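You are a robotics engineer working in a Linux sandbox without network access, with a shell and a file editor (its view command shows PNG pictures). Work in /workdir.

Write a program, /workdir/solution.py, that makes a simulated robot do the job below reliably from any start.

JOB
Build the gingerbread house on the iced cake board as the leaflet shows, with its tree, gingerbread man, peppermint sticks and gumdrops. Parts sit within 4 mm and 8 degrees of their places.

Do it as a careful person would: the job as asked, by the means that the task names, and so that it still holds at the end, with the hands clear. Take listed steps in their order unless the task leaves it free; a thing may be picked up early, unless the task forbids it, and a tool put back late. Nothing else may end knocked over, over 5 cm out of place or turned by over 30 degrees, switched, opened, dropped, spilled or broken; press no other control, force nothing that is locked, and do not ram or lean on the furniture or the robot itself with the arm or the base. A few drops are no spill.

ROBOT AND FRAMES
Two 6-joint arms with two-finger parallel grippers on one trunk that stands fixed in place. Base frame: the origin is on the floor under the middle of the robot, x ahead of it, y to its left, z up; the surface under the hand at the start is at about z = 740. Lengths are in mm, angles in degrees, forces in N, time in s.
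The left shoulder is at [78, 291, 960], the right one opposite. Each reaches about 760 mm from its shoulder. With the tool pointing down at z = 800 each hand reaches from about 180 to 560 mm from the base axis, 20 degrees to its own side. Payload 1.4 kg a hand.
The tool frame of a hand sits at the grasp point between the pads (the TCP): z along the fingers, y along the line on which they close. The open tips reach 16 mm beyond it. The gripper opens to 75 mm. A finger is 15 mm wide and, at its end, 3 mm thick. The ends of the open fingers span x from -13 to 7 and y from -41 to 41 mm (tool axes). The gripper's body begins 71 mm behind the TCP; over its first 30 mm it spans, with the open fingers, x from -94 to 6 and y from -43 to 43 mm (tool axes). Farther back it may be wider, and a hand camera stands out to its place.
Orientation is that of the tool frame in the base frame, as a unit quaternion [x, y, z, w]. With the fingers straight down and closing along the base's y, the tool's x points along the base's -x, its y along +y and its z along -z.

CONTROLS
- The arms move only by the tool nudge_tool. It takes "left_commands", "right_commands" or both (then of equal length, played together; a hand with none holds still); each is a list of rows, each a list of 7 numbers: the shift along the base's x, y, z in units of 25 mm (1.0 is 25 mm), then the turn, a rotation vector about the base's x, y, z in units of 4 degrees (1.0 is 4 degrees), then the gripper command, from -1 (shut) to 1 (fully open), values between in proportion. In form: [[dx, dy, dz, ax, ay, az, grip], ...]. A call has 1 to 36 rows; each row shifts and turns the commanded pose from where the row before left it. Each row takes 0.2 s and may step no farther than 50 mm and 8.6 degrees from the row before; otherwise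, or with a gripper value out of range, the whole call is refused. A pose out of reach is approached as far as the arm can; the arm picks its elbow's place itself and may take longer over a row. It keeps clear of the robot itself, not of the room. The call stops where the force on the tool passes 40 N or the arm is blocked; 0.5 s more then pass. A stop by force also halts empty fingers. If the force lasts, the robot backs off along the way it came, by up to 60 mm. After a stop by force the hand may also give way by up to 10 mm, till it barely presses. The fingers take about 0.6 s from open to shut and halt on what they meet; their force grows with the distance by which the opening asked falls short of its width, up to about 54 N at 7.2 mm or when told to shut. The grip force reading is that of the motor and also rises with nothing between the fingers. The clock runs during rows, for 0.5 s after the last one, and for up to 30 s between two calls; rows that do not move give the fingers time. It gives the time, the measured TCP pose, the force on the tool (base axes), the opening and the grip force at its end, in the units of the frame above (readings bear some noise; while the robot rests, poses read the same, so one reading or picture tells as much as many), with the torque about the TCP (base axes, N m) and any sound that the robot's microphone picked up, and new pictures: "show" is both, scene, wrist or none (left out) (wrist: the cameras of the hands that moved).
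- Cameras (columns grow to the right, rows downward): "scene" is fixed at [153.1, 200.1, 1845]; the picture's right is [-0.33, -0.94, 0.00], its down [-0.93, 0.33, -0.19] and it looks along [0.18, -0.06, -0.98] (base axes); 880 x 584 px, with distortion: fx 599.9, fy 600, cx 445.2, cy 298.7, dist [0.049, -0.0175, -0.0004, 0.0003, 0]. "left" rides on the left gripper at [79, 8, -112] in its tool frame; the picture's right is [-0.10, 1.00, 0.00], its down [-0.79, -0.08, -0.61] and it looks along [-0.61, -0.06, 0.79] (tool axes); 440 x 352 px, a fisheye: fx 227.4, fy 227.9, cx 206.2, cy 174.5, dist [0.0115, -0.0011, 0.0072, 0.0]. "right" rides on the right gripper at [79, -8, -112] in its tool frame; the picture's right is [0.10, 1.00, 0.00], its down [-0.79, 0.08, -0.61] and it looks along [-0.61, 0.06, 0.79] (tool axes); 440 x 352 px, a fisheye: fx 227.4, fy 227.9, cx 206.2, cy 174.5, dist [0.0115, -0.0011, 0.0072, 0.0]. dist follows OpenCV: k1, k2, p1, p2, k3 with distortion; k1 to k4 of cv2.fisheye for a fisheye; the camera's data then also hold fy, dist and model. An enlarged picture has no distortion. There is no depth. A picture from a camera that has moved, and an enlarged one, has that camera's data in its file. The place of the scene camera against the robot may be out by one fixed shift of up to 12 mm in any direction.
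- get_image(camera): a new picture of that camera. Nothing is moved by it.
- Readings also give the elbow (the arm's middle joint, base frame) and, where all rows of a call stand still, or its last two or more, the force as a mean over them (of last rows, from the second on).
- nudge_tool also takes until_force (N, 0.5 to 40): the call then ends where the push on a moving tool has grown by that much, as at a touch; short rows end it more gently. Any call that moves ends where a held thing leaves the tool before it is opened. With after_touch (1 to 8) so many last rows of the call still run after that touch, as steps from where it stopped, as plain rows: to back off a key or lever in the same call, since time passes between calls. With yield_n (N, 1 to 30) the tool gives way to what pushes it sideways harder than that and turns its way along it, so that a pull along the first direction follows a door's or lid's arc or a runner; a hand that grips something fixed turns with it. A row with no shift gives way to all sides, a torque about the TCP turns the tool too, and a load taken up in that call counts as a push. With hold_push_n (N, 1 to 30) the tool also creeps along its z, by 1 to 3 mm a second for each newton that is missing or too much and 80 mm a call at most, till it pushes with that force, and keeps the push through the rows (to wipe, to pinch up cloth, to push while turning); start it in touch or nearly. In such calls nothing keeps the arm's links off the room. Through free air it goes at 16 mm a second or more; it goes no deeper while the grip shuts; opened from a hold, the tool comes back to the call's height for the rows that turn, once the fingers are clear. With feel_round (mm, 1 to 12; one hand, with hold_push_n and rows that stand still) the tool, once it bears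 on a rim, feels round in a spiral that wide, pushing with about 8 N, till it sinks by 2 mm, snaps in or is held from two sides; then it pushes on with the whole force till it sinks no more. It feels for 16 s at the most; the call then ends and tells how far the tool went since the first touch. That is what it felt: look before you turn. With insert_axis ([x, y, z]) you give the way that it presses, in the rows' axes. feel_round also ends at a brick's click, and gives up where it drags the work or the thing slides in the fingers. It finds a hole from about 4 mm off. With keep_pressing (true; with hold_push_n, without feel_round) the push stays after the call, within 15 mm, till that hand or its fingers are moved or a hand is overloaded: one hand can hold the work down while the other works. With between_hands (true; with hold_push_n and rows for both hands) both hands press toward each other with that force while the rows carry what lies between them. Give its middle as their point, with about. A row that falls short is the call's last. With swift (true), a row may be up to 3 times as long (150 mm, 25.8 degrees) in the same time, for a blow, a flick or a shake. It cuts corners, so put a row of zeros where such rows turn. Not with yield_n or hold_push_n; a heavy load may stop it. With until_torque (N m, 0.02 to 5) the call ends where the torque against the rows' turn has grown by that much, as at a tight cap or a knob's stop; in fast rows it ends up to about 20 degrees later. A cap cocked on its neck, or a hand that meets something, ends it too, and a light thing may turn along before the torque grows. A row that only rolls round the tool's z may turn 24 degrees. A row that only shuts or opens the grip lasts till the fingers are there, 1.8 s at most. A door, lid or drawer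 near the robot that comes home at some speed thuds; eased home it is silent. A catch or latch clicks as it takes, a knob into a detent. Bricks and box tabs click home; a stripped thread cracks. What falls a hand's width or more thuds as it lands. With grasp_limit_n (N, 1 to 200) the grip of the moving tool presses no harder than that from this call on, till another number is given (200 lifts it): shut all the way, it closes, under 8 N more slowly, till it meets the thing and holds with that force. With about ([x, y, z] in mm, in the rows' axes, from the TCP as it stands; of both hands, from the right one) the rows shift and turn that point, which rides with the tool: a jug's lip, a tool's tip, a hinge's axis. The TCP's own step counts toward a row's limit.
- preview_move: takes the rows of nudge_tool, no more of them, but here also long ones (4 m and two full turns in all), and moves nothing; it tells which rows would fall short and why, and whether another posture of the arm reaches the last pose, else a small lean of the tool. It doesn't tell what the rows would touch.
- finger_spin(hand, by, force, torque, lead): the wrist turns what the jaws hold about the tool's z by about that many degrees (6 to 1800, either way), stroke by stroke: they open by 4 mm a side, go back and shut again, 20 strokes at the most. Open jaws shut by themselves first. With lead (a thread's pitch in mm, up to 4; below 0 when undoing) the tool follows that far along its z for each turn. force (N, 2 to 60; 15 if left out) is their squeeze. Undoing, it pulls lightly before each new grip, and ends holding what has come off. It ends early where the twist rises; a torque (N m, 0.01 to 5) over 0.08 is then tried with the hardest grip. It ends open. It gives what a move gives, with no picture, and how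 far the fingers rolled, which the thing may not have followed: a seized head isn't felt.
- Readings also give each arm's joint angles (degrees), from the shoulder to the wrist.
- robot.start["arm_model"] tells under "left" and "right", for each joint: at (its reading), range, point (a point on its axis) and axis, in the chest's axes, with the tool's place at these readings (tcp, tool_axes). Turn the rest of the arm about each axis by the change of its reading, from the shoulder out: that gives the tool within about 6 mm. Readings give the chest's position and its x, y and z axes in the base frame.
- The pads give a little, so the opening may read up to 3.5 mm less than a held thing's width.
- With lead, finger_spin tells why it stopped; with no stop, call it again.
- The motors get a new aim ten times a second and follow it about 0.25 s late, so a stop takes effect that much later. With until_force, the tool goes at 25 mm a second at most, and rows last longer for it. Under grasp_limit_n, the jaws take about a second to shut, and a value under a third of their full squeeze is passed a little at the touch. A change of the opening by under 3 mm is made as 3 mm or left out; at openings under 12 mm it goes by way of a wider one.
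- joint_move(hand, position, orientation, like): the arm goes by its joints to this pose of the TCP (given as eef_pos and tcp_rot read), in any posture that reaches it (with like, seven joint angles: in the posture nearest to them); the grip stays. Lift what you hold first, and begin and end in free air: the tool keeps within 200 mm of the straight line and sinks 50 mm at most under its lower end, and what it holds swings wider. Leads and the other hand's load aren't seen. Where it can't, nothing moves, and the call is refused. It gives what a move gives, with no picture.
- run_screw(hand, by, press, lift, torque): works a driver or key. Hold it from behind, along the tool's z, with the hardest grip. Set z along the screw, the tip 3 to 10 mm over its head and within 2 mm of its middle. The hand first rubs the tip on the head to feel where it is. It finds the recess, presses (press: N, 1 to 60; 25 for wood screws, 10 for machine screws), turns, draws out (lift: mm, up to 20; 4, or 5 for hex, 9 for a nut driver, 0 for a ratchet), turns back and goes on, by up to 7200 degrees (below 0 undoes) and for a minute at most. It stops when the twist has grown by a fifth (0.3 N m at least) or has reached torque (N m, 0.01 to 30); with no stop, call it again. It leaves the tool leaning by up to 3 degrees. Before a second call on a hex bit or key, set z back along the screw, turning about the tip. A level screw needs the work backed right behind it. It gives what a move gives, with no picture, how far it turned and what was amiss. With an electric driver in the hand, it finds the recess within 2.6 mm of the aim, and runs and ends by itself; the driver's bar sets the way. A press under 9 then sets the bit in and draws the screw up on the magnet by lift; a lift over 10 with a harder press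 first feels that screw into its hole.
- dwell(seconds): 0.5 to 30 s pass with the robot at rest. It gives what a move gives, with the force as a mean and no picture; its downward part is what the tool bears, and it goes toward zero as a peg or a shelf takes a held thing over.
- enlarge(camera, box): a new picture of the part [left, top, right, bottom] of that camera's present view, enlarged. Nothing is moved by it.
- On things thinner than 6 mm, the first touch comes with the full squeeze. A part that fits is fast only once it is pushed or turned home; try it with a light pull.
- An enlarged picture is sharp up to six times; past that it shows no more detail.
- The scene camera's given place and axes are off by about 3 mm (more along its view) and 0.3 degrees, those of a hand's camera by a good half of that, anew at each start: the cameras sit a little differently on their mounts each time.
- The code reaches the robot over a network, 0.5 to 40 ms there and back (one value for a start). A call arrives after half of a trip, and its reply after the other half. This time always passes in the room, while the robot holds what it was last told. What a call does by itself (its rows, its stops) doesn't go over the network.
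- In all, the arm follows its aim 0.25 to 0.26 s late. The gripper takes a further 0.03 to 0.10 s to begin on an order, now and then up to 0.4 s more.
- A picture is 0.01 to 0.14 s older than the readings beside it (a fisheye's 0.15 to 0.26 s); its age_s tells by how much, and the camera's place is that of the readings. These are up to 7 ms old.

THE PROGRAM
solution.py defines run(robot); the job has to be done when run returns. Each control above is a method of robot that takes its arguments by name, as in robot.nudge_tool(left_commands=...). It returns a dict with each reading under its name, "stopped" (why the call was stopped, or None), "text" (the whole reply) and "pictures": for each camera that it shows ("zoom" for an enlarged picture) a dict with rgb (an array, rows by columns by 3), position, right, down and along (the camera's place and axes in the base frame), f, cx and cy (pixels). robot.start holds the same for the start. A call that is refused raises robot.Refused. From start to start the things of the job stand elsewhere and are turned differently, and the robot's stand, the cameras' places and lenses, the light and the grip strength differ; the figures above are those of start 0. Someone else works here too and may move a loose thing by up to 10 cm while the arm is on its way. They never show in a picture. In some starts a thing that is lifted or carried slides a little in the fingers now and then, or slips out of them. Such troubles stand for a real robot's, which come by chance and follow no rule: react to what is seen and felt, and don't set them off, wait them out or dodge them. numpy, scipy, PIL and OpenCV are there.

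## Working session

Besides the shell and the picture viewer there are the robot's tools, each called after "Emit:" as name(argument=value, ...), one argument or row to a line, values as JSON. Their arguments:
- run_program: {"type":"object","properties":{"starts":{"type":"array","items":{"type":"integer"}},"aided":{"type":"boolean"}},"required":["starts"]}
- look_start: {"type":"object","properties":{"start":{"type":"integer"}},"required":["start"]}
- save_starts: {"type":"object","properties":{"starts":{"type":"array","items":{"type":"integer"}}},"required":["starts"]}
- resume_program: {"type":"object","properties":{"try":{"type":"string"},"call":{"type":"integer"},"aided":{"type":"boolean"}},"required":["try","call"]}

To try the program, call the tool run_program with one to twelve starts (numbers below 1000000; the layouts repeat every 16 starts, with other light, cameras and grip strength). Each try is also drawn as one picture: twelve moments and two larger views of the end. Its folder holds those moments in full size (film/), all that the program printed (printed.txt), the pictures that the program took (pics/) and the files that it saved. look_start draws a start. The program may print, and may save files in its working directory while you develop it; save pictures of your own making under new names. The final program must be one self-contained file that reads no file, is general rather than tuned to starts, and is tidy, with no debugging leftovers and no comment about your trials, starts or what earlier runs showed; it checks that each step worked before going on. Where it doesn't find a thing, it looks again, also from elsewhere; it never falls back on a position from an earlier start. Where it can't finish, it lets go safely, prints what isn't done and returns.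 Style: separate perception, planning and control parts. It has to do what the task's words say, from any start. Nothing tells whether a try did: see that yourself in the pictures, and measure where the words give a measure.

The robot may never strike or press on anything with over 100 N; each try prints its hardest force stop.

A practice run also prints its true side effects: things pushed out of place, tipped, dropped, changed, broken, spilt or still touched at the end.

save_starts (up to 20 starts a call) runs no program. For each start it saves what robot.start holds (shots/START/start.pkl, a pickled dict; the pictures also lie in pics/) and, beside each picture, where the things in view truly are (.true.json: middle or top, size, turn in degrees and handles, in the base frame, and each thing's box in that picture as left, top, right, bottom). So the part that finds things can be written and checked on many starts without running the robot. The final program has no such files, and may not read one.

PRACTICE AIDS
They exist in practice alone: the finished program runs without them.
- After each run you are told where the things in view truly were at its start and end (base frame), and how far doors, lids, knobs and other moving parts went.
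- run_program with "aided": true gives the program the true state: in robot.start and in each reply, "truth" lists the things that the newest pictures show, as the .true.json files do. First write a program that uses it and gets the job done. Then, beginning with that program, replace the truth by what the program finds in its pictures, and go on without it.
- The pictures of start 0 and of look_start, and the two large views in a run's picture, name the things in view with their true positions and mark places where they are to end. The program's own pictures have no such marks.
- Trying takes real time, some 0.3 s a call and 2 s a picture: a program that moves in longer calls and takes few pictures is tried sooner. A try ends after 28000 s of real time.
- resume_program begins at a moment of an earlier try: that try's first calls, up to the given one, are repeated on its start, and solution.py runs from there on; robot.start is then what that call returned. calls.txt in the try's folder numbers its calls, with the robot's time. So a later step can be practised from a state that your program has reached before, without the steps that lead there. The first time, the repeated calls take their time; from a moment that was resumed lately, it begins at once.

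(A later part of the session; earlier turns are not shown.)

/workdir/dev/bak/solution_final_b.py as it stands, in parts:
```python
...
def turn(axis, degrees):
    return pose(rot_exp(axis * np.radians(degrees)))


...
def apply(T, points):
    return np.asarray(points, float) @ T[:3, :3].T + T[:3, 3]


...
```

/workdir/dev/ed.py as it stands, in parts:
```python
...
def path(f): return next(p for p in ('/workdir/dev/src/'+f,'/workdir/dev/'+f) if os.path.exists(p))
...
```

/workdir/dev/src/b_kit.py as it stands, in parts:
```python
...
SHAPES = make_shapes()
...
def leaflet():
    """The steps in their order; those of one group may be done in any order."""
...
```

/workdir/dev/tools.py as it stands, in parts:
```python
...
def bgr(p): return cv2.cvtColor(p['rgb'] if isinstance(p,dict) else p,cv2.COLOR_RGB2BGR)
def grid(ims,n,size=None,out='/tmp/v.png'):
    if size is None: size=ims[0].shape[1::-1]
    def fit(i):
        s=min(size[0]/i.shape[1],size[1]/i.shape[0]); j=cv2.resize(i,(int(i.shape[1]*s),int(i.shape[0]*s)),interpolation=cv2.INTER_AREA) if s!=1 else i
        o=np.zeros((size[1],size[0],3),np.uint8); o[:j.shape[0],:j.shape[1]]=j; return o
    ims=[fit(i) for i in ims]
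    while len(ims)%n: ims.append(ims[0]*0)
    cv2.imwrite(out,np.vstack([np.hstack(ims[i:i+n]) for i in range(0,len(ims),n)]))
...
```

Emit:
run_program(
  starts=[122,123,124,125,126,127,128,129,130,131],
  aided=false,
)

```text
start 122: the program ran to its end; ended at 1917 s after 1575 calls; force stops 0; side effects: none; picture: runs/058_start122/film.png
truly, at the start (base frame, mm): iced cake board middle [420.0, 118.0, 752.0], turned 89.0 degrees; gingerbread wall middle [245.0, 344.0, 779.0], turned -88.0 degrees; doorway gable middle [349.0, 348.0, 801.0], turned -88.0 degrees; tree half middle [396.0, 506.0, 789.0], turned -123.0 degrees; gingerbread roof middle [283.0, -249.0, 752.0], turned 176.0 degrees; gingerbread wall middle [297.0, 346.0, 779.0], turned -88.0 degrees; window gable middle [401.0, 350.0, 801.0], turned -88.0 degrees; tree half middle [439.0, 477.0, 789.0], turned -123.0 degrees; gingerbread roof middle [398.0, -147.0, 752.0], turned 4.0 degrees; gingerbread door cookie middle [308.0, 563.0, 773.0], turned -123.0 degrees; gingerbread man middle [352.0, 534.0, 778.0], turned -123.0 degrees; gingerbread chimney middle [493.0, -321.0, 763.0], turned 81.0 degrees; peppermint stick middle [510.0, -75.0, 775.0], turned -92.0 degrees; peppermint stick middle [509.0, -115.0, 775.0], turned -92.0 degrees; red gumdrop middle [273.0, -113.0, 750.0], turned -62.0 degrees; green gumdrop middle [243.0, 69.0, 750.0], turned -86.0 degrees
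truly, at the end (base frame, mm): iced cake board middle [420.0, 118.0, 752.0], turned 89.0 degrees; gingerbread wall middle [399.0, 132.0, 781.0], turned 179.0 degrees; doorway gable middle [447.0, 89.0, 803.0], turned 89.0 degrees; tree half middle [381.0, 209.0, 791.0], turned 90.0 degrees; gingerbread roof middle [397.0, 48.0, 839.0], turned 89.0 degrees; gingerbread wall middle [397.0, 46.0, 781.0], turned 179.0 degrees; window gable middle [351.0, 91.0, 803.0], turned 89.0 degrees; tree half middle [381.0, 210.0, 791.0], turned 180.0 degrees; gingerbread roof middle [401.0, 132.0, 839.0], turned 89.0 degrees; gingerbread door cookie middle [469.0, 68.0, 775.0], turned 179.0 degrees; gingerbread man middle [493.0, 15.0, 780.0], turned 89.0 degrees; gingerbread chimney middle [399.0, 90.0, 877.0], turned 89.0 degrees; peppermint stick middle [510.0, 118.0, 781.0], turned -175.0 degrees; peppermint stick middle [508.0, 60.0, 781.0], turned -171.0 degrees; red gumdrop middle [496.0, 164.0, 759.0], turned 25.0 degrees; green gumdrop middle [497.0, 197.0, 759.0], turned 44.0 degrees
The left hand has set the wall.
The left hand has set the wall.
The left hand has set the door.
The left hand has set the window gable.
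The left hand has set the doorway gable.
The left hand has set the roof.
The right hand has set the roof.
The left hand has set the lower tree half.
Setback with the chimney: stopped in row 12 (right hand): the held thing left the tool; the commanded pose is now the measured one
Setback with the chimney: stopped in row 13 (right hand): the held thing left the tool; the commanded pose is now the measured one
Setback with the chimney: the chimney does not go into its place
The left hand has set the chimney.
The left hand has set the man.
The left hand has set the upper tree half.
The left hand has set the yellow gumdrop.
The left hand has set the green gumdrop.
The left hand has set the red gumdrop.
The left hand has set the stick.
The left hand has set the stick.
The house is built.

start 123: the program ran to its end; ended at 1805 s after 1360 calls; force stops 0; side effects: none; picture: runs/058_start123/film.png
truly, at the start (base frame, mm): iced cake board middle [431.0, 10.0, 752.0], turned 92.0 degrees; gingerbread wall middle [338.0, 239.0, 779.0], turned -87.0 degrees; doorway gable middle [442.0, 246.0, 801.0], turned -87.0 degrees; tree half middle [469.0, 410.0, 789.0], turned -93.0 degrees; gingerbread roof middle [316.0, -257.0, 752.0], turned 171.0 degrees; gingerbread wall middle [390.0, 242.0, 779.0], turned -87.0 degrees; window gable middle [494.0, 249.0, 801.0], turned -87.0 degrees; tree half middle [521.0, 407.0, 789.0], turned -93.0 degrees; gingerbread roof middle [496.0, -501.0, 752.0], turned 23.0 degrees; gingerbread door cookie middle [366.0, 416.0, 773.0], turned -93.0 degrees; gingerbread man middle [417.0, 413.0, 778.0], turned -93.0 degrees; gingerbread chimney middle [391.0, -372.0, 763.0], turned 47.0 degrees; peppermint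 stick middle [437.0, -261.0, 775.0], turned -79.0 degrees; peppermint stick middle [445.0, -300.0, 775.0], turned -79.0 degrees; red gumdrop middle [548.0, -323.0, 750.0], turned 134.0 degrees; green gumdrop middle [263.0, -438.0, 750.0], turned -33.0 degrees
truly, at the end (base frame, mm): iced cake board middle [431.0, 10.0, 752.0], turned 92.0 degrees; gingerbread wall middle [408.0, 24.0, 781.0], turned 3.0 degrees; doorway gable middle [457.0, -16.0, 803.0], turned -88.0 degrees; tree half middle [386.0, 98.0, 791.0], turned 93.0 degrees; gingerbread roof middle [408.0, -61.0, 839.0], turned 93.0 degrees; gingerbread wall middle [411.0, -62.0, 781.0], turned 3.0 degrees; window gable middle [361.0, -21.0, 803.0], turned -88.0 degrees; tree half middle [386.0, 97.0, 791.0], turned 2.0 degrees; gingerbread roof middle [407.0, 24.0, 839.0], turned 93.0 degrees; gingerbread door cookie middle [482.0, -37.0, 775.0], turned -178.0 degrees; gingerbread man middle [510.0, -87.0, 780.0], turned 90.0 degrees; gingerbread chimney middle [406.0, -18.0, 877.0], turned 93.0 degrees; peppermint stick middle [520.0, 16.0, 781.0], turned 11.0 degrees; peppermint stick middle [523.0, -43.0, 781.0], turned -87.0 degrees; red gumdrop middle [504.0, 61.0, 759.0], turned 24.0 degrees; green gumdrop middle [504.0, 94.0, 759.0], turned 97.0 degrees
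The left hand has set the wall.
The left hand has set the wall.
The left hand has set the door.
The left hand has set the window gable.
The left hand has set the doorway gable.
The right hand has set the roof.
The right hand has set the roof.
The left hand has set the lower tree half.
The right hand has set the chimney.
The right hand has set the man.
The left hand has set the upper tree half.
The right hand has set the yellow gumdrop.
The right hand has set the green gumdrop.
The left hand has set the red gumdrop.
The right hand has set the stick.
Setback with the stick: stopped in row 1 (right hand): the held thing left the tool; the commanded pose is now the measured one
The right hand has set the stick.
The house is built.

start 124: the program ran to its end; ended at 1516 s after 1172 calls; force stops 0; side effects: none; picture: runs/058_start124/film.png
truly, at the start (base frame, mm): iced cake board middle [509.0, -12.0, 752.0], turned -88.0 degrees; gingerbread wall middle [369.0, 243.0, 779.0], turned -96.0 degrees; doorway gable middle [473.0, 231.0, 801.0], turned -96.0 degrees; tree half middle [481.0, 415.0, 789.0], turned -78.0 degrees; gingerbread roof middle [362.0, -255.0, 752.0], turned 10.0 degrees; gingerbread wall middle [421.0, 237.0, 779.0], turned -96.0 degrees; window gable middle [524.0, 226.0, 801.0], turned -96.0 degrees; tree half middle [532.0, 426.0, 789.0], turned -78.0 degrees; gingerbread roof middle [521.0, -241.0, 752.0], turned 0.0 degrees; gingerbread door cookie middle [379.0, 394.0, 773.0], turned -78.0 degrees; gingerbread man middle [430.0, 405.0, 778.0], turned -78.0 degrees; gingerbread chimney middle [570.0, -416.0, 763.0], turned 87.0 degrees; peppermint stick middle [616.0, -217.0, 775.0], turned -71.0 degrees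; peppermint stick middle [629.0, -255.0, 775.0], turned -71.0 degrees; red gumdrop middle [390.0, -381.0, 750.0], turned -85.0 degrees; green gumdrop middle [467.0, -387.0, 750.0], turned 79.0 degrees
truly, at the end (base frame, mm): iced cake board middle [451.0, -12.0, 752.0], turned -87.0 degrees; gingerbread wall middle [470.0, 60.0, 781.0], turned 3.0 degrees; doorway gable middle [425.0, 14.0, 803.0], turned -87.0 degrees; tree half middle [499.0, -100.0, 791.0], turned 94.0 degrees; gingerbread roof middle [471.0, 59.0, 839.0], turned 93.0 degrees; gingerbread wall middle [474.0, -26.0, 781.0], turned 3.0 degrees; window gable middle [520.0, 19.0, 803.0], turned -87.0 degrees; tree half middle [500.0, -101.0, 791.0], turned -176.0 degrees; gingerbread roof middle [476.0, -26.0, 839.0], turned -87.0 degrees; gingerbread door cookie middle [400.0, 34.0, 775.0], turned -177.0 degrees; gingerbread man middle [372.0, 84.0, 780.0], turned 93.0 degrees; gingerbread chimney middle [473.0, 16.0, 877.0], turned 93.0 degrees; peppermint stick middle [359.0, 40.0, 781.0], turned -47.0 degrees; peppermint stick middle [362.0, -19.0, 781.0], turned -87.0 degrees; red gumdrop middle [380.0, -64.0, 759.0], turned 90.0 degrees; green gumdrop middle [381.0, -97.0, 759.0], turned 135.0 degrees
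Setback with the board: lost sight of the board
The left hand has set the wall.
The left hand has set the wall.
The left hand has set the door.
The left hand has set the window gable.
The left hand has set the doorway gable.
The right hand has set the roof.
The left hand has set the roof.
The left hand has set the lower tree half.
The right hand has set the chimney.
The left hand has set the man.
The left hand has set the upper tree half.
The right hand has set the yellow gumdrop.
The right hand has set the green gumdrop.
The right hand has set the red gumdrop.
The right hand has set the stick.
The right hand has set the stick.
The house is built.

start 125: the program ran to its end; ended at 1443 s after 1139 calls; force stops 0; side effects: none; picture: runs/058_start125/film.png
truly, at the start (base frame, mm): iced cake board middle [425.0, 20.0, 752.0], turned 8.0 degrees; gingerbread wall middle [343.0, 247.0, 779.0], turned -94.0 degrees; doorway gable middle [447.0, 240.0, 801.0], turned -94.0 degrees; tree half middle [424.0, 438.0, 789.0], turned -61.0 degrees; gingerbread roof middle [340.0, -295.0, 752.0], turned -177.0 degrees; gingerbread wall middle [395.0, 243.0, 779.0], turned -94.0 degrees; window gable middle [499.0, 236.0, 801.0], turned -94.0 degrees; tree half middle [470.0, 463.0, 789.0], turned -61.0 degrees; gingerbread roof middle [465.0, -230.0, 752.0], turned 18.0 degrees; gingerbread door cookie middle [333.0, 388.0, 773.0], turned -61.0 degrees; gingerbread man middle [379.0, 413.0, 778.0], turned -61.0 degrees; gingerbread chimney middle [376.0, -408.0, 763.0], turned -13.0 degrees; peppermint stick middle [563.0, -243.0, 775.0], turned -92.0 degrees; peppermint stick middle [561.0, -283.0, 775.0], turned -92.0 degrees; red gumdrop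 middle [507.0, -347.0, 750.0], turned -174.0 degrees; green gumdrop middle [559.0, -185.0, 750.0], turned 89.0 degrees
truly, at the end (base frame, mm): iced cake board middle [425.0, 20.0, 752.0], turned 8.0 degrees; gingerbread wall middle [437.0, 44.0, 781.0], turned -81.0 degrees; doorway gable middle [403.0, -10.0, 803.0], turned 9.0 degrees; tree half middle [509.0, 75.0, 791.0], turned 9.0 degrees; gingerbread roof middle [438.0, 42.0, 839.0], turned -172.0 degrees; gingerbread wall middle [352.0, 31.0, 781.0], turned -81.0 degrees; window gable middle [389.0, 84.0, 803.0], turned 9.0 degrees; tree half middle [510.0, 75.0, 791.0], turned -81.0 degrees; gingerbread roof middle [354.0, 30.0, 839.0], turned -172.0 degrees; gingerbread door cookie middle [384.0, -36.0, 775.0], turned -81.0 degrees; gingerbread man middle [338.0, -69.0, 780.0], turned 9.0 degrees; gingerbread chimney middle [396.0, 38.0, 877.0], turned 8.0 degrees; peppermint stick middle [440.0, -68.0, 781.0], turned -50.0 degrees; peppermint stick middle [383.0, -76.0, 781.0], turned -33.0 degrees; red gumdrop middle [483.0, -47.0, 759.0], turned -144.0 degrees; green gumdrop middle [517.0, -41.0, 759.0], turned 177.0 degrees
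The left hand has set the wall.
The left hand has set the wall.
The left hand has set the door.
The left hand has set the window gable.
The left hand has set the doorway gable.
The left hand has set the roof.
The right hand has set the roof.
The left hand has set the lower tree half.
The right hand has set the chimney.
The left hand has set the man.
The left hand has set the upper tree half.
The right hand has set the yellow gumdrop.
The right hand has set the green gumdrop.
The right hand has set the red gumdrop.
The right hand has set the stick.
The right hand has set the stick.
The house is built.

start 126: the program ran to its end; ended at 1588 s after 1301 calls; force stops 0; side effects: none; picture: runs/058_start126/film.png
truly, at the start (base frame, mm): iced cake board middle [479.0, 54.0, 752.0], turned -98.0 degrees; gingerbread wall middle [307.0, 290.0, 779.0], turned -90.0 degrees; doorway gable middle [411.0, 290.0, 801.0], turned -90.0 degrees; tree half middle [437.0, 478.0, 789.0], turned -88.0 degrees; gingerbread roof middle [326.0, -285.0, 752.0], turned -7.0 degrees; gingerbread wall middle [359.0, 290.0, 779.0], turned -90.0 degrees; window gable middle [463.0, 290.0, 801.0], turned -90.0 degrees; tree half middle [489.0, 480.0, 789.0], turned -88.0 degrees; gingerbread roof middle [468.0, -183.0, 752.0], turned 6.0 degrees; gingerbread door cookie middle [333.0, 475.0, 773.0], turned -88.0 degrees; gingerbread man middle [385.0, 476.0, 778.0], turned -88.0 degrees; gingerbread chimney middle [429.0, -335.0, 763.0], turned 54.0 degrees; peppermint stick middle [580.0, -168.0, 775.0], turned -105.0 degrees; peppermint stick middle [570.0, -207.0, 775.0], turned -105.0 degrees; red gumdrop middle [374.0, -151.0, 750.0], turned 134.0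 degrees; green gumdrop middle [303.0, -167.0, 750.0], turned 35.0 degrees
truly, at the end (base frame, mm): iced cake board middle [479.0, 54.0, 752.0], turned -98.0 degrees; gingerbread wall middle [511.0, 120.0, 781.0], turned -7.0 degrees; doorway gable middle [458.0, 82.0, 803.0], turned 83.0 degrees; tree half middle [510.0, -41.0, 791.0], turned 82.0 degrees; gingerbread roof middle [501.0, 35.0, 839.0], turned -97.0 degrees; gingerbread wall middle [500.0, 35.0, 781.0], turned -7.0 degrees; window gable middle [553.0, 71.0, 803.0], turned -97.0 degrees; tree half middle [511.0, -42.0, 791.0], turned 173.0 degrees; gingerbread roof middle [511.0, 119.0, 839.0], turned 83.0 degrees; gingerbread door cookie middle [439.0, 108.0, 775.0], turned 172.0 degrees; gingerbread man middle [418.0, 162.0, 780.0], turned -97.0 degrees; gingerbread chimney middle [506.0, 77.0, 877.0], turned 83.0 degrees; peppermint stick middle [399.0, 121.0, 781.0], turned -36.0 degrees; peppermint stick middle [391.0, 64.0, 781.0], turned -38.0 degrees; red gumdrop middle [400.0, 17.0, 759.0], turned -122.0 degrees; green gumdrop middle [395.0, -17.0, 759.0], turned 119.0 degrees
The left hand has set the wall.
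The left hand has set the wall.
The left hand has set the door.
The left hand has set the window gable.
The left hand has set the doorway gable.
The right hand has set the roof.
The left hand has set the roof.
The left hand has set the lower tree half.
The right hand has set the chimney.
The left hand has set the man.
The left hand has set the upper tree half.
The right hand has set the yellow gumdrop.
The right hand has set the green gumdrop.
The right hand has set the red gumdrop.
The right hand has set the stick.
The right hand has set the stick.
The house is built.

start 127: the program ran to its end; ended at 1556 s after 1209 calls; force stops 0; side effects: none; picture: runs/058_start127/film.png
truly, at the start (base frame, mm): iced cake board middle [464.0, -17.0, 752.0], turned -94.0 degrees; gingerbread wall middle [438.0, 242.0, 779.0], turned -87.0 degrees; doorway gable middle [542.0, 248.0, 801.0], turned -87.0 degrees; tree half middle [444.0, 434.0, 789.0], turned -72.0 degrees; gingerbread roof middle [453.0, -483.0, 752.0], turned 66.0 degrees; gingerbread wall middle [490.0, 245.0, 779.0], turned -87.0 degrees; window gable middle [594.0, 251.0, 801.0], turned -87.0 degrees; tree half middle [493.0, 450.0, 789.0], turned -72.0 degrees; gingerbread roof middle [498.0, -240.0, 752.0], turned 0.0 degrees; gingerbread door cookie middle [345.0, 401.0, 773.0], turned -72.0 degrees; gingerbread man middle [394.0, 418.0, 778.0], turned -72.0 degrees; gingerbread chimney middle [409.0, -281.0, 763.0], turned -67.0 degrees; peppermint stick middle [606.0, -270.0, 775.0], turned -114.0 degrees; peppermint stick middle [590.0, -307.0, 775.0], turned -114.0 degrees; red gumdrop middle [477.0, -386.0, 750.0], turned -98.0 degrees; green gumdrop middle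 [303.0, -68.0, 750.0], turned 175.0 degrees
truly, at the end (base frame, mm): iced cake board middle [465.0, -17.0, 752.0], turned -94.0 degrees; gingerbread wall middle [491.0, 53.0, 781.0], turned -3.0 degrees; doorway gable middle [441.0, 11.0, 803.0], turned -93.0 degrees; tree half middle [502.0, -109.0, 791.0], turned -93.0 degrees; gingerbread roof middle [487.0, -34.0, 839.0], turned 87.0 degrees; gingerbread wall middle [486.0, -33.0, 781.0], turned -3.0 degrees; window gable middle [536.0, 6.0, 803.0], turned -93.0 degrees; tree half middle [502.0, -109.0, 791.0], turned 179.0 degrees; gingerbread roof middle [491.0, 51.0, 839.0], turned 87.0 degrees; gingerbread door cookie middle [419.0, 35.0, 775.0], turned 176.0 degrees; gingerbread man middle [396.0, 87.0, 780.0], turned 88.0 degrees; gingerbread chimney middle [491.0, 8.0, 877.0], turned -93.0 degrees; peppermint stick middle [376.0, -13.0, 781.0], turned -132.0 degrees; peppermint stick middle [378.0, 44.0, 781.0], turned -54.0 degrees; red gumdrop middle [387.0, -61.0, 759.0], turned -32.0 degrees; green gumdrop middle [386.0, -94.0, 759.0], turned -136.0 degrees
The left hand has set the wall.
The left hand has set the wall.
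The left hand has set the door.
The left hand has set the window gable.
The left hand has set the doorway gable.
The right hand has set the roof.
The left hand has set the roof.
The left hand has set the lower tree half.
The right hand has set the chimney.
The left hand has set the man.
The left hand has set the upper tree half.
The right hand has set the yellow gumdrop.
The right hand has set the green gumdrop.
The right hand has set the red gumdrop.
The right hand has set the stick.
The right hand has set the stick.
The house is built.

start 128: the program ran to its end; ended at 1598 s after 1236 calls; force stops 0; side effects: none; picture: runs/058_start128/film.png
truly, at the start (base frame, mm): iced cake board middle [421.0, 13.0, 752.0], turned 173.0 degrees; gingerbread wall middle [360.0, 250.0, 779.0], turned -95.0 degrees; doorway gable middle [463.0, 241.0, 801.0], turned -95.0 degrees; tree half middle [487.0, 419.0, 789.0], turned -97.0 degrees; gingerbread roof middle [351.0, -426.0, 752.0], turned -160.0 degrees; gingerbread wall middle [411.0, 246.0, 779.0], turned -95.0 degrees; window gable middle [515.0, 237.0, 801.0], turned -95.0 degrees; tree half middle [539.0, 412.0, 789.0], turned -97.0 degrees; gingerbread roof middle [395.0, -206.0, 752.0], turned 1.0 degrees; gingerbread door cookie middle [384.0, 432.0, 773.0], turned -97.0 degrees; gingerbread man middle [436.0, 426.0, 778.0], turned -97.0 degrees; gingerbread chimney middle [479.0, -453.0, 763.0], turned -34.0 degrees; peppermint stick middle [478.0, -202.0, 775.0], turned -91.0 degrees; peppermint stick middle [478.0, -242.0, 775.0], turned -91.0 degrees; red gumdrop middle [288.0, -185.0, 750.0], turned -28.0 degrees; green gumdrop middle [467.0, -304.0, 750.0], turned -119.0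 degrees
truly, at the end (base frame, mm): iced cake board middle [390.0, 12.0, 752.0], turned 173.0 degrees; gingerbread wall middle [372.0, -8.0, 781.0], turned -98.0 degrees; doorway gable middle [422.0, 33.0, 803.0], turned -7.0 degrees; tree half middle [295.0, -19.0, 791.0], turned 174.0 degrees; gingerbread roof middle [373.0, -6.0, 839.0], turned -9.0 degrees; gingerbread wall middle [458.0, -19.0, 781.0], turned -98.0 degrees; window gable middle [407.0, -61.0, 803.0], turned -8.0 degrees; tree half middle [296.0, -20.0, 791.0], turned 84.0 degrees; gingerbread roof middle [457.0, -18.0, 839.0], turned -9.0 degrees; gingerbread door cookie middle [444.0, 54.0, 775.0], turned -97.0 degrees; gingerbread man middle [499.0, 71.0, 780.0], turned 173.0 degrees; gingerbread chimney middle [415.0, -12.0, 877.0], turned -9.0 degrees; peppermint stick middle [456.0, 93.0, 781.0], turned -89.0 degrees; peppermint stick middle [399.0, 100.0, 781.0], turned -148.0 degrees; red gumdrop middle [352.0, 92.0, 759.0], turned 106.0 degrees; green gumdrop middle [318.0, 95.0, 759.0], turned -84.0 degrees
The left hand has set the wall.
The left hand has set the wall.
The left hand has set the door.
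The left hand has set the window gable.
The left hand has set the doorway gable.
The right hand has set the roof.
The right hand has set the roof.
The left hand has set the lower tree half.
Setback with the chimney: the chimney is off its place
The right hand has set the chimney.
The left hand has set the man.
The left hand has set the upper tree half.
The right hand has set the yellow gumdrop.
The right hand has set the green gumdrop.
The right hand has set the red gumdrop.
The right hand has set the stick.
The right hand has set the stick.
The house is built.

start 129: the program ran to its end; ended at 1439 s after 1106 calls; force stops 0; side effects: none; picture: runs/058_start129/film.png
truly, at the start (base frame, mm): iced cake board middle [377.0, 40.0, 752.0], turned -180.0 degrees; gingerbread wall middle [242.0, 285.0, 779.0], turned -100.0 degrees; doorway gable middle [345.0, 267.0, 801.0], turned -100.0 degrees; tree half middle [346.0, 465.0, 789.0], turned -98.0 degrees; gingerbread roof middle [294.0, -177.0, 752.0], turned -2.0 degrees; gingerbread wall middle [294.0, 276.0, 779.0], turned -100.0 degrees; window gable middle [396.0, 258.0, 801.0], turned -100.0 degrees; tree half middle [398.0, 458.0, 789.0], turned -98.0 degrees; gingerbread roof middle [415.0, -214.0, 752.0], turned -8.0 degrees; gingerbread door cookie middle [243.0, 479.0, 773.0], turned -98.0 degrees; gingerbread man middle [295.0, 472.0, 778.0], turned -98.0 degrees; gingerbread chimney middle [509.0, -389.0, 763.0], turned -37.0 degrees; peppermint stick middle [516.0, -195.0, 775.0], turned -92.0 degrees; peppermint stick middle [515.0, -235.0, 775.0], turned -92.0 degrees; red gumdrop middle [506.0, -110.0, 750.0], turned 9.0 degrees; green gumdrop middle [360.0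, -387.0, 750.0], turned -98.0 degrees
truly, at the end (base frame, mm): iced cake board middle [377.0, 41.0, 752.0], turned -180.0 degrees; gingerbread wall middle [362.0, 18.0, 781.0], turned 91.0 degrees; doorway gable middle [405.0, 66.0, 803.0], turned -179.0 degrees; tree half middle [287.0, -3.0, 791.0], turned -178.0 degrees; gingerbread roof middle [448.0, 19.0, 839.0], turned 1.0 degrees; gingerbread wall middle [449.0, 19.0, 781.0], turned 91.0 degrees; window gable middle [407.0, -29.0, 803.0], turned -179.0 degrees; tree half middle [287.0, -2.0, 791.0], turned 91.0 degrees; gingerbread roof middle [364.0, 19.0, 839.0], turned 1.0 degrees; gingerbread door cookie middle [425.0, 90.0, 775.0], turned -90.0 degrees; gingerbread man middle [476.0, 115.0, 780.0], turned -179.0 degrees; gingerbread chimney middle [406.0, 20.0, 877.0], turned 1.0 degrees; peppermint stick middle [374.0, 130.0, 781.0], turned -78.0 degrees; peppermint stick middle [433.0, 130.0, 781.0], turned -81.0 degrees; red gumdrop middle [328.0, 114.0, 759.0], turned -7.0 degrees; green gumdrop middle [296.0, 114.0, 759.0], turned 84.0 degrees
The left hand has set the wall.
The left hand has set the wall.
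The left hand has set the door.
The left hand has set the window gable.
The left hand has set the doorway gable.
The right hand has set the roof.
The left hand has set the roof.
The left hand has set the lower tree half.
The right hand has set the chimney.
The left hand has set the man.
The left hand has set the upper tree half.
The right hand has set the yellow gumdrop.
The right hand has set the green gumdrop.
The right hand has set the red gumdrop.
The right hand has set the stick.
The right hand has set the stick.
The house is built.

start 130: the program ran to its end; ended at 1413 s after 1113 calls; force stops 0; side effects: none; picture: runs/058_start130/film.png
truly, at the start (base frame, mm): iced cake board middle [460.0, 23.0, 752.0], turned 4.0 degrees; gingerbread wall middle [389.0, 242.0, 779.0], turned -92.0 degrees; doorway gable middle [492.0, 238.0, 801.0], turned -92.0 degrees; tree half middle [513.0, 378.0, 789.0], turned -97.0 degrees; gingerbread roof middle [377.0, -241.0, 752.0], turned -19.0 degrees; gingerbread wall middle [441.0, 240.0, 779.0], turned -92.0 degrees; window gable middle [544.0, 236.0, 801.0], turned -92.0 degrees; tree half middle [564.0, 372.0, 789.0], turned -97.0 degrees; gingerbread roof middle [496.0, -276.0, 752.0], turned -1.0 degrees; gingerbread door cookie middle [409.0, 390.0, 773.0], turned -97.0 degrees; gingerbread man middle [461.0, 384.0, 778.0], turned -97.0 degrees; gingerbread chimney middle [432.0, -455.0, 763.0], turned -170.0 degrees; peppermint stick middle [603.0, -210.0, 775.0], turned -122.0 degrees; peppermint stick middle [582.0, -245.0, 775.0], turned -122.0 degrees; red gumdrop middle [583.0, -318.0, 750.0], turned -6.0 degrees; green gumdrop middle [449.0, -126.0, 750.0], turned 146.0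 degrees
truly, at the end (base frame, mm): iced cake board middle [461.0, 23.0, 752.0], turned 4.0 degrees; gingerbread wall middle [388.0, 40.0, 781.0], turned -86.0 degrees; doorway gable middle [436.0, -5.0, 803.0], turned 4.0 degrees; tree half middle [548.0, 72.0, 791.0], turned -175.0 degrees; gingerbread roof middle [474.0, 46.0, 839.0], turned 4.0 degrees; gingerbread wall middle [474.0, 46.0, 781.0], turned -85.0 degrees; window gable middle [429.0, 91.0, 803.0], turned 4.0 degrees; tree half middle [547.0, 73.0, 791.0], turned 95.0 degrees; gingerbread roof middle [390.0, 40.0, 839.0], turned 4.0 degrees; gingerbread door cookie middle [416.0, -30.0, 775.0], turned -85.0 degrees; gingerbread man middle [366.0, -58.0, 780.0], turned -175.0 degrees; gingerbread chimney middle [432.0, 46.0, 877.0], turned -176.0 degrees; peppermint stick middle [470.0, -65.0, 781.0], turned -37.0 degrees; peppermint stick middle [411.0, -70.0, 781.0], turned -36.0 degrees; red gumdrop middle [515.0, -46.0, 759.0], turned 36.0 degrees; green gumdrop middle [548.0, -43.0, 759.0], turned 108.0 degrees
The left hand has set the wall.
The left hand has set the wall.
The left hand has set the door.
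The left hand has set the window gable.
The left hand has set the doorway gable.
The left hand has set the roof.
The right hand has set the roof.
The left hand has set the lower tree half.
The right hand has set the chimney.
The left hand has set the man.
The left hand has set the upper tree half.
The right hand has set the yellow gumdrop.
The right hand has set the green gumdrop.
The right hand has set the red gumdrop.
The right hand has set the stick.
The right hand has set the stick.
The house is built.

start 131: the program ran to its end; ended at 1474 s after 1097 calls; force stops 0; side effects: none; picture: runs/058_start131/film.png
truly, at the start (base frame, mm): iced cake board middle [440.0, 10.0, 752.0], turned 19.0 degrees; gingerbread wall middle [350.0, 251.0, 779.0], turned -92.0 degrees; doorway gable middle [454.0, 247.0, 801.0], turned -92.0 degrees; tree half middle [511.0, 416.0, 789.0], turned -88.0 degrees; gingerbread roof middle [310.0, -223.0, 752.0], turned -5.0 degrees; gingerbread wall middle [402.0, 249.0, 779.0], turned -92.0 degrees; window gable middle [506.0, 245.0, 801.0], turned -92.0 degrees; tree half middle [563.0, 417.0, 789.0], turned -88.0 degrees; gingerbread roof middle [450.0, -230.0, 752.0], turned 12.0 degrees; gingerbread door cookie middle [407.0, 413.0, 773.0], turned -88.0 degrees; gingerbread man middle [459.0, 414.0, 778.0], turned -88.0 degrees; gingerbread chimney middle [367.0, -375.0, 763.0], turned 1.0 degrees; peppermint stick middle [573.0, -220.0, 775.0], turned -78.0 degrees; peppermint stick middle [582.0, -259.0, 775.0], turned -78.0 degrees; red gumdrop middle [455.0, -343.0, 750.0], turned 17.0 degrees; green gumdrop middle [474.0, -429.0, 750.0], turned -95.0 degrees
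truly, at the end (base frame, mm): iced cake board middle [440.0, 11.0, 752.0], turned 19.0 degrees; gingerbread wall middle [367.0, 8.0, 781.0], turned -71.0 degrees; doorway gable middle [423.0, -22.0, 803.0], turned 19.0 degrees; tree half middle [512.0, 79.0, 791.0], turned -161.0 degrees; gingerbread roof middle [448.0, 37.0, 839.0], turned 19.0 degrees; gingerbread wall middle [448.0, 37.0, 781.0], turned -71.0 degrees; window gable middle [393.0, 68.0, 803.0], turned 19.0 degrees; tree half middle [514.0, 79.0, 791.0], turned 109.0 degrees; gingerbread roof middle [368.0, 9.0, 839.0], turned -161.0 degrees; gingerbread door cookie middle [409.0, -52.0, 775.0], turned -71.0 degrees; gingerbread man middle [369.0, -92.0, 780.0], turned -161.0 degrees; gingerbread chimney middle [408.0, 23.0, 877.0], turned 19.0 degrees; peppermint stick middle [259.0, 109.0, 771.0], turned 32.0 degrees; peppermint stick middle [582.0, -259.0, 775.0], turned -78.0 degrees; red gumdrop middle [509.0, -43.0, 759.0], turned 157.0 degrees; green gumdrop middle [541.0, -33.0, 759.0], turned 4.0 degrees
The left hand has set the wall.
The left hand has set the wall.
The left hand has set the door.
The left hand has set the window gable.
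The left hand has set the doorway gable.
The left hand has set the roof.
The right hand has set the roof.
The left hand has set the lower tree half.
The right hand has set the chimney.
The left hand has set the man.
The left hand has set the upper tree half.
The right hand has set the yellow gumdrop.
The right hand has set the green gumdrop.
The right hand has set the red gumdrop.
Setback with the stick: stopped in row 1 (right hand): the held thing left the tool; the commanded pose is now the measured one
Giving up a step: the stick is not to be found
Not done: stick, stick
```

```bash
cd /workdir/dev; cat > /tmp/meas.py <<'E'
import numpy as np
D={122:((420,118,89),dict(wall=[(399,132,179),(397,46,179)],dg=[(447,89,89)],wg=[(351,91,89)],tree=[(381,209,90),(381,210,180)],roof=[(397,48,89),(401,132,89)],door=[(469,68,179)],man=[(493,15,89)],chim=[(399,90,89)],stick=[(510,118),(508,60)],red=[(496,164)],green=[(497,197)])),
123:((431,10,92),dict(wall=[(408,24,3),(411,-62,3)],dg=[(457,-16,-88)],wg=[(361,-21,-88)],tree=[(386,98,93),(386,97,2)],roof=[(408,-61,93),(407,24,93)],door=[(482,-37,-178)],man=[(510,-87,90)],chim=[(406,-18,93)],stick=[(520,16),(523,-43)],red=[(504,61)],green=[(504,94)])),
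124:((451,-12,-87),dict(wall=[(470,60,3),(474,-26,3)],dg=[(425,14,-87)],wg=[(520,19,-87)],tree=[(499,-100,94),(500,-101,-176)],roof=[(471,59,93),(476,-26,-87)],door=[(400,34,-177)],man=[(372,84,93)],chim=[(473,16,93)],stick=[(359,40),(362,-19)],red=[(380,-64)],green=[(381,-97)])),
125:((425,20,8),dict(wall=[(437,44,-81),(352,31,-81)],dg=[(403,-10,9)],wg=[(389,84,9)],tree=[(509,75,9),(510,75,-81)],roof=[(438,42,-172),(354,30,-172)],door=[(384,-36,-81)],man=[(338,-69,9)],chim=[(396,38,8)],stick=[(440,-68),(383,-76)],red=[(483,-47)],green=[(517,-41)])),
126:((479,54,-98),dict(wall=[(511,120,-7),(500,35,-7)],dg=[(458,82,83)],wg=[(553,71,-97)],tree=[(510,-41,82),(511,-42,173)],roof=[(501,35,-97),(511,119,83)],door=[(439,108,172)],man=[(418,162,-97)],chim=[(506,77,83)],stick=[(399,121),(391,64)],red=[(400,17)],green=[(395,-17)])),
127:((465,-17,-94),dict(wall=[(491,53,-3),(486,-33,-3)],dg=[(441,11,-93)],wg=[(536,6,-93)],tree=[(502,-109,-93),(502,-109,179)],roof=[(487,-34,87),(491,51,87)],door=[(419,35,176)],man=[(396,87,88)],chim=[(491,8,-93)],stick=[(376,-13),(378,44)],red=[(387,-61)],green=[(386,-94)])),
128:((390,12,173),dict(wall=[(372,-8,-98),(458,-19,-98)],dg=[(422,33,-7)],wg=[(407,-61,-8)],tree=[(295,-19,174),(296,-20,84)],roof=[(373,-6,-9),(457,-18,-9)],door=[(444,54,-97)],man=[(499,71,173)],chim=[(415,-12,-9)],stick=[(456,93),(399,100)],red=[(352,92)],green=[(318,95)])),
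129:((377,41,-180),dict(wall=[(362,18,91),(449,19,91)],dg=[(405,66,-179)],wg=[(407,-29,-179)],tree=[(287,-3,-178),(287,-2,91)],roof=[(448,19,1),(364,19,1)],door=[(425,90,-90)],man=[(476,115,-179)],chim=[(406,20,1)],stick=[(374,130),(433,130)],red=[(328,114)],green=[(296,114)])),
130:((461,23,4),dict(wall=[(388,40,-86),(474,46,-85)],dg=[(436,-5,4)],wg=[(429,91,4)],tree=[(548,72,-175),(547,73,95)],roof=[(474,46,4),(390,40,4)],door=[(416,-30,-85)],man=[(366,-58,-175)],chim=[(432,46,-176)],stick=[(470,-65),(411,-70)],red=[(515,-46)],green=[(548,-43)])),
131:((440,11,19),dict(wall=[(367,8,-71),(448,37,-71)],dg=[(423,-22,19)],wg=[(393,68,19)],tree=[(512,79,-161),(514,79,109)],roof=[(448,37,19),(368,9,-161)],door=[(409,-52,-71)],man=[(369,-92,-161)],chim=[(408,23,19)],red=[(509,-43)],green=[(541,-33)]))}
import sys; sys.path.insert(0,'/workdir/dev/src')
from b_kit import *
N={'wall':'wall','dg':'doorway gable','wg':'window gable','tree':'lower tree half','roof':'roof','door':'door','man':'man','chim':'chimney','stick':'stick','red':'red gumdrop','green':'green gumdrop'}
P={}
for g in leaflet():
    for s in g:
        c=SHAPES[s.name].triangles.reshape(-1,3); mid=(c.min(0)+c.max(0))/2
        P.setdefault(s.name,[]).append(apply(s.places[0],mid)[:2])
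for st,((bx,by,a),parts) in D.items():
    R=turn(Z,-a)[:2,:2]; out=[]; yaw=0
    for k,L in parts.items():
        e=max(min(np.linalg.norm(R@(p[0]-bx,p[1]-by)-q) for q in P[N[k]]) for p in L); out.append(f'{k} {e:.1f}')
        yaw=max([yaw]+[abs((p[2]-a+45)%90-45) for p in L if len(p)>2])
    print(st,*out,'| yaw',yaw)
E
./py /tmp/meas.py; cat > /tmp/ends.py <<'E'
import cv2,glob,numpy as np,os
ims=[]
for s in range(122,132):
    fs=sorted(glob.glob(f'/workdir/runs/058_start{s}/pics/*.png'),key=lambda f:int(os.path.basename(f).split('_')[0]))
    for f in fs[-2:]:
        im=cv2.imread(f); k=330/max(im.shape[:2]); im=cv2.resize(im,None,fx=k,fy=k); im=np.clip(im*(190/max(np.percentile(im,90),30)),0,255).astype('u1')
        p=np.zeros((330,330,3),'u1'); p[:im.shape[0],:im.shape[1]]=im; cv2.putText(p,f'{s} {os.path.basename(f)}',(4,16),0,0.5,(0,255,255),1); ims.append(p)
cv2.imwrite('/tmp/v.png',np.vstack([np.hstack(ims[i:i+4]) for i in range(0,20,4)]))
E
./py /tmp/ends.py
```

```text
122 wall 1.5 dg 1.7 wg 2.1 tree 2.3 roof 3.3 door 1.0 man 0.7 chim 1.9 stick 0.6 red 1.0 green 1.5 | yaw 1
123 wall 0.8 dg 1.9 wg 0.5 tree 1.7 roof 3.1 door 1.1 man 1.9 chim 3.9 stick 1.4 red 0.6 green 1.6 | yaw 2
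124 wall 1.2 dg 1.8 wg 1.3 tree 2.2 roof 3.3 door 1.4 man 1.2 chim 2.1 stick 0.8 red 0.8 green 0.1 | yaw 1
125 wall 1.8 dg 2.8 wg 2.9 tree 1.7 roof 4.1 door 1.6 man 3.1 chim 2.5 stick 1.9 red 0.2 green 1.9 | yaw 1
126 wall 2.2 dg 4.0 wg 1.6 tree 2.5 roof 3.7 door 2.8 man 2.9 chim 2.4 stick 1.9 red 1.3 green 1.3 | yaw 1
127 wall 1.3 dg 2.4 wg 1.5 tree 1.2 roof 2.9 door 1.2 man 2.8 chim 2.6 stick 2.6 red 1.4 green 1.5 | yaw 3
128 wall 0.8 dg 1.2 wg 2.9 tree 1.0 roof 3.2 door 1.6 man 2.5 chim 1.8 stick 1.6 red 0.6 green 0.9 | yaw 2
129 wall 0.7 dg 1.1 wg 1.5 tree 1.5 roof 1.1 door 1.9 man 2.2 chim 1.4 stick 1.5 red 1.7 green 1.4 | yaw 2
130 wall 0.5 dg 1.8 wg 1.5 tree 1.6 roof 2.0 door 1.4 man 0.8 chim 2.9 stick 1.7 red 2.1 green 2.7 | yaw 1
131 wall 2.5 dg 1.8 wg 3.1 tree 3.1 roof 3.4 door 0.3 man 0.5 chim 2.4 red 0.9 green 0.1 | yaw 0
```

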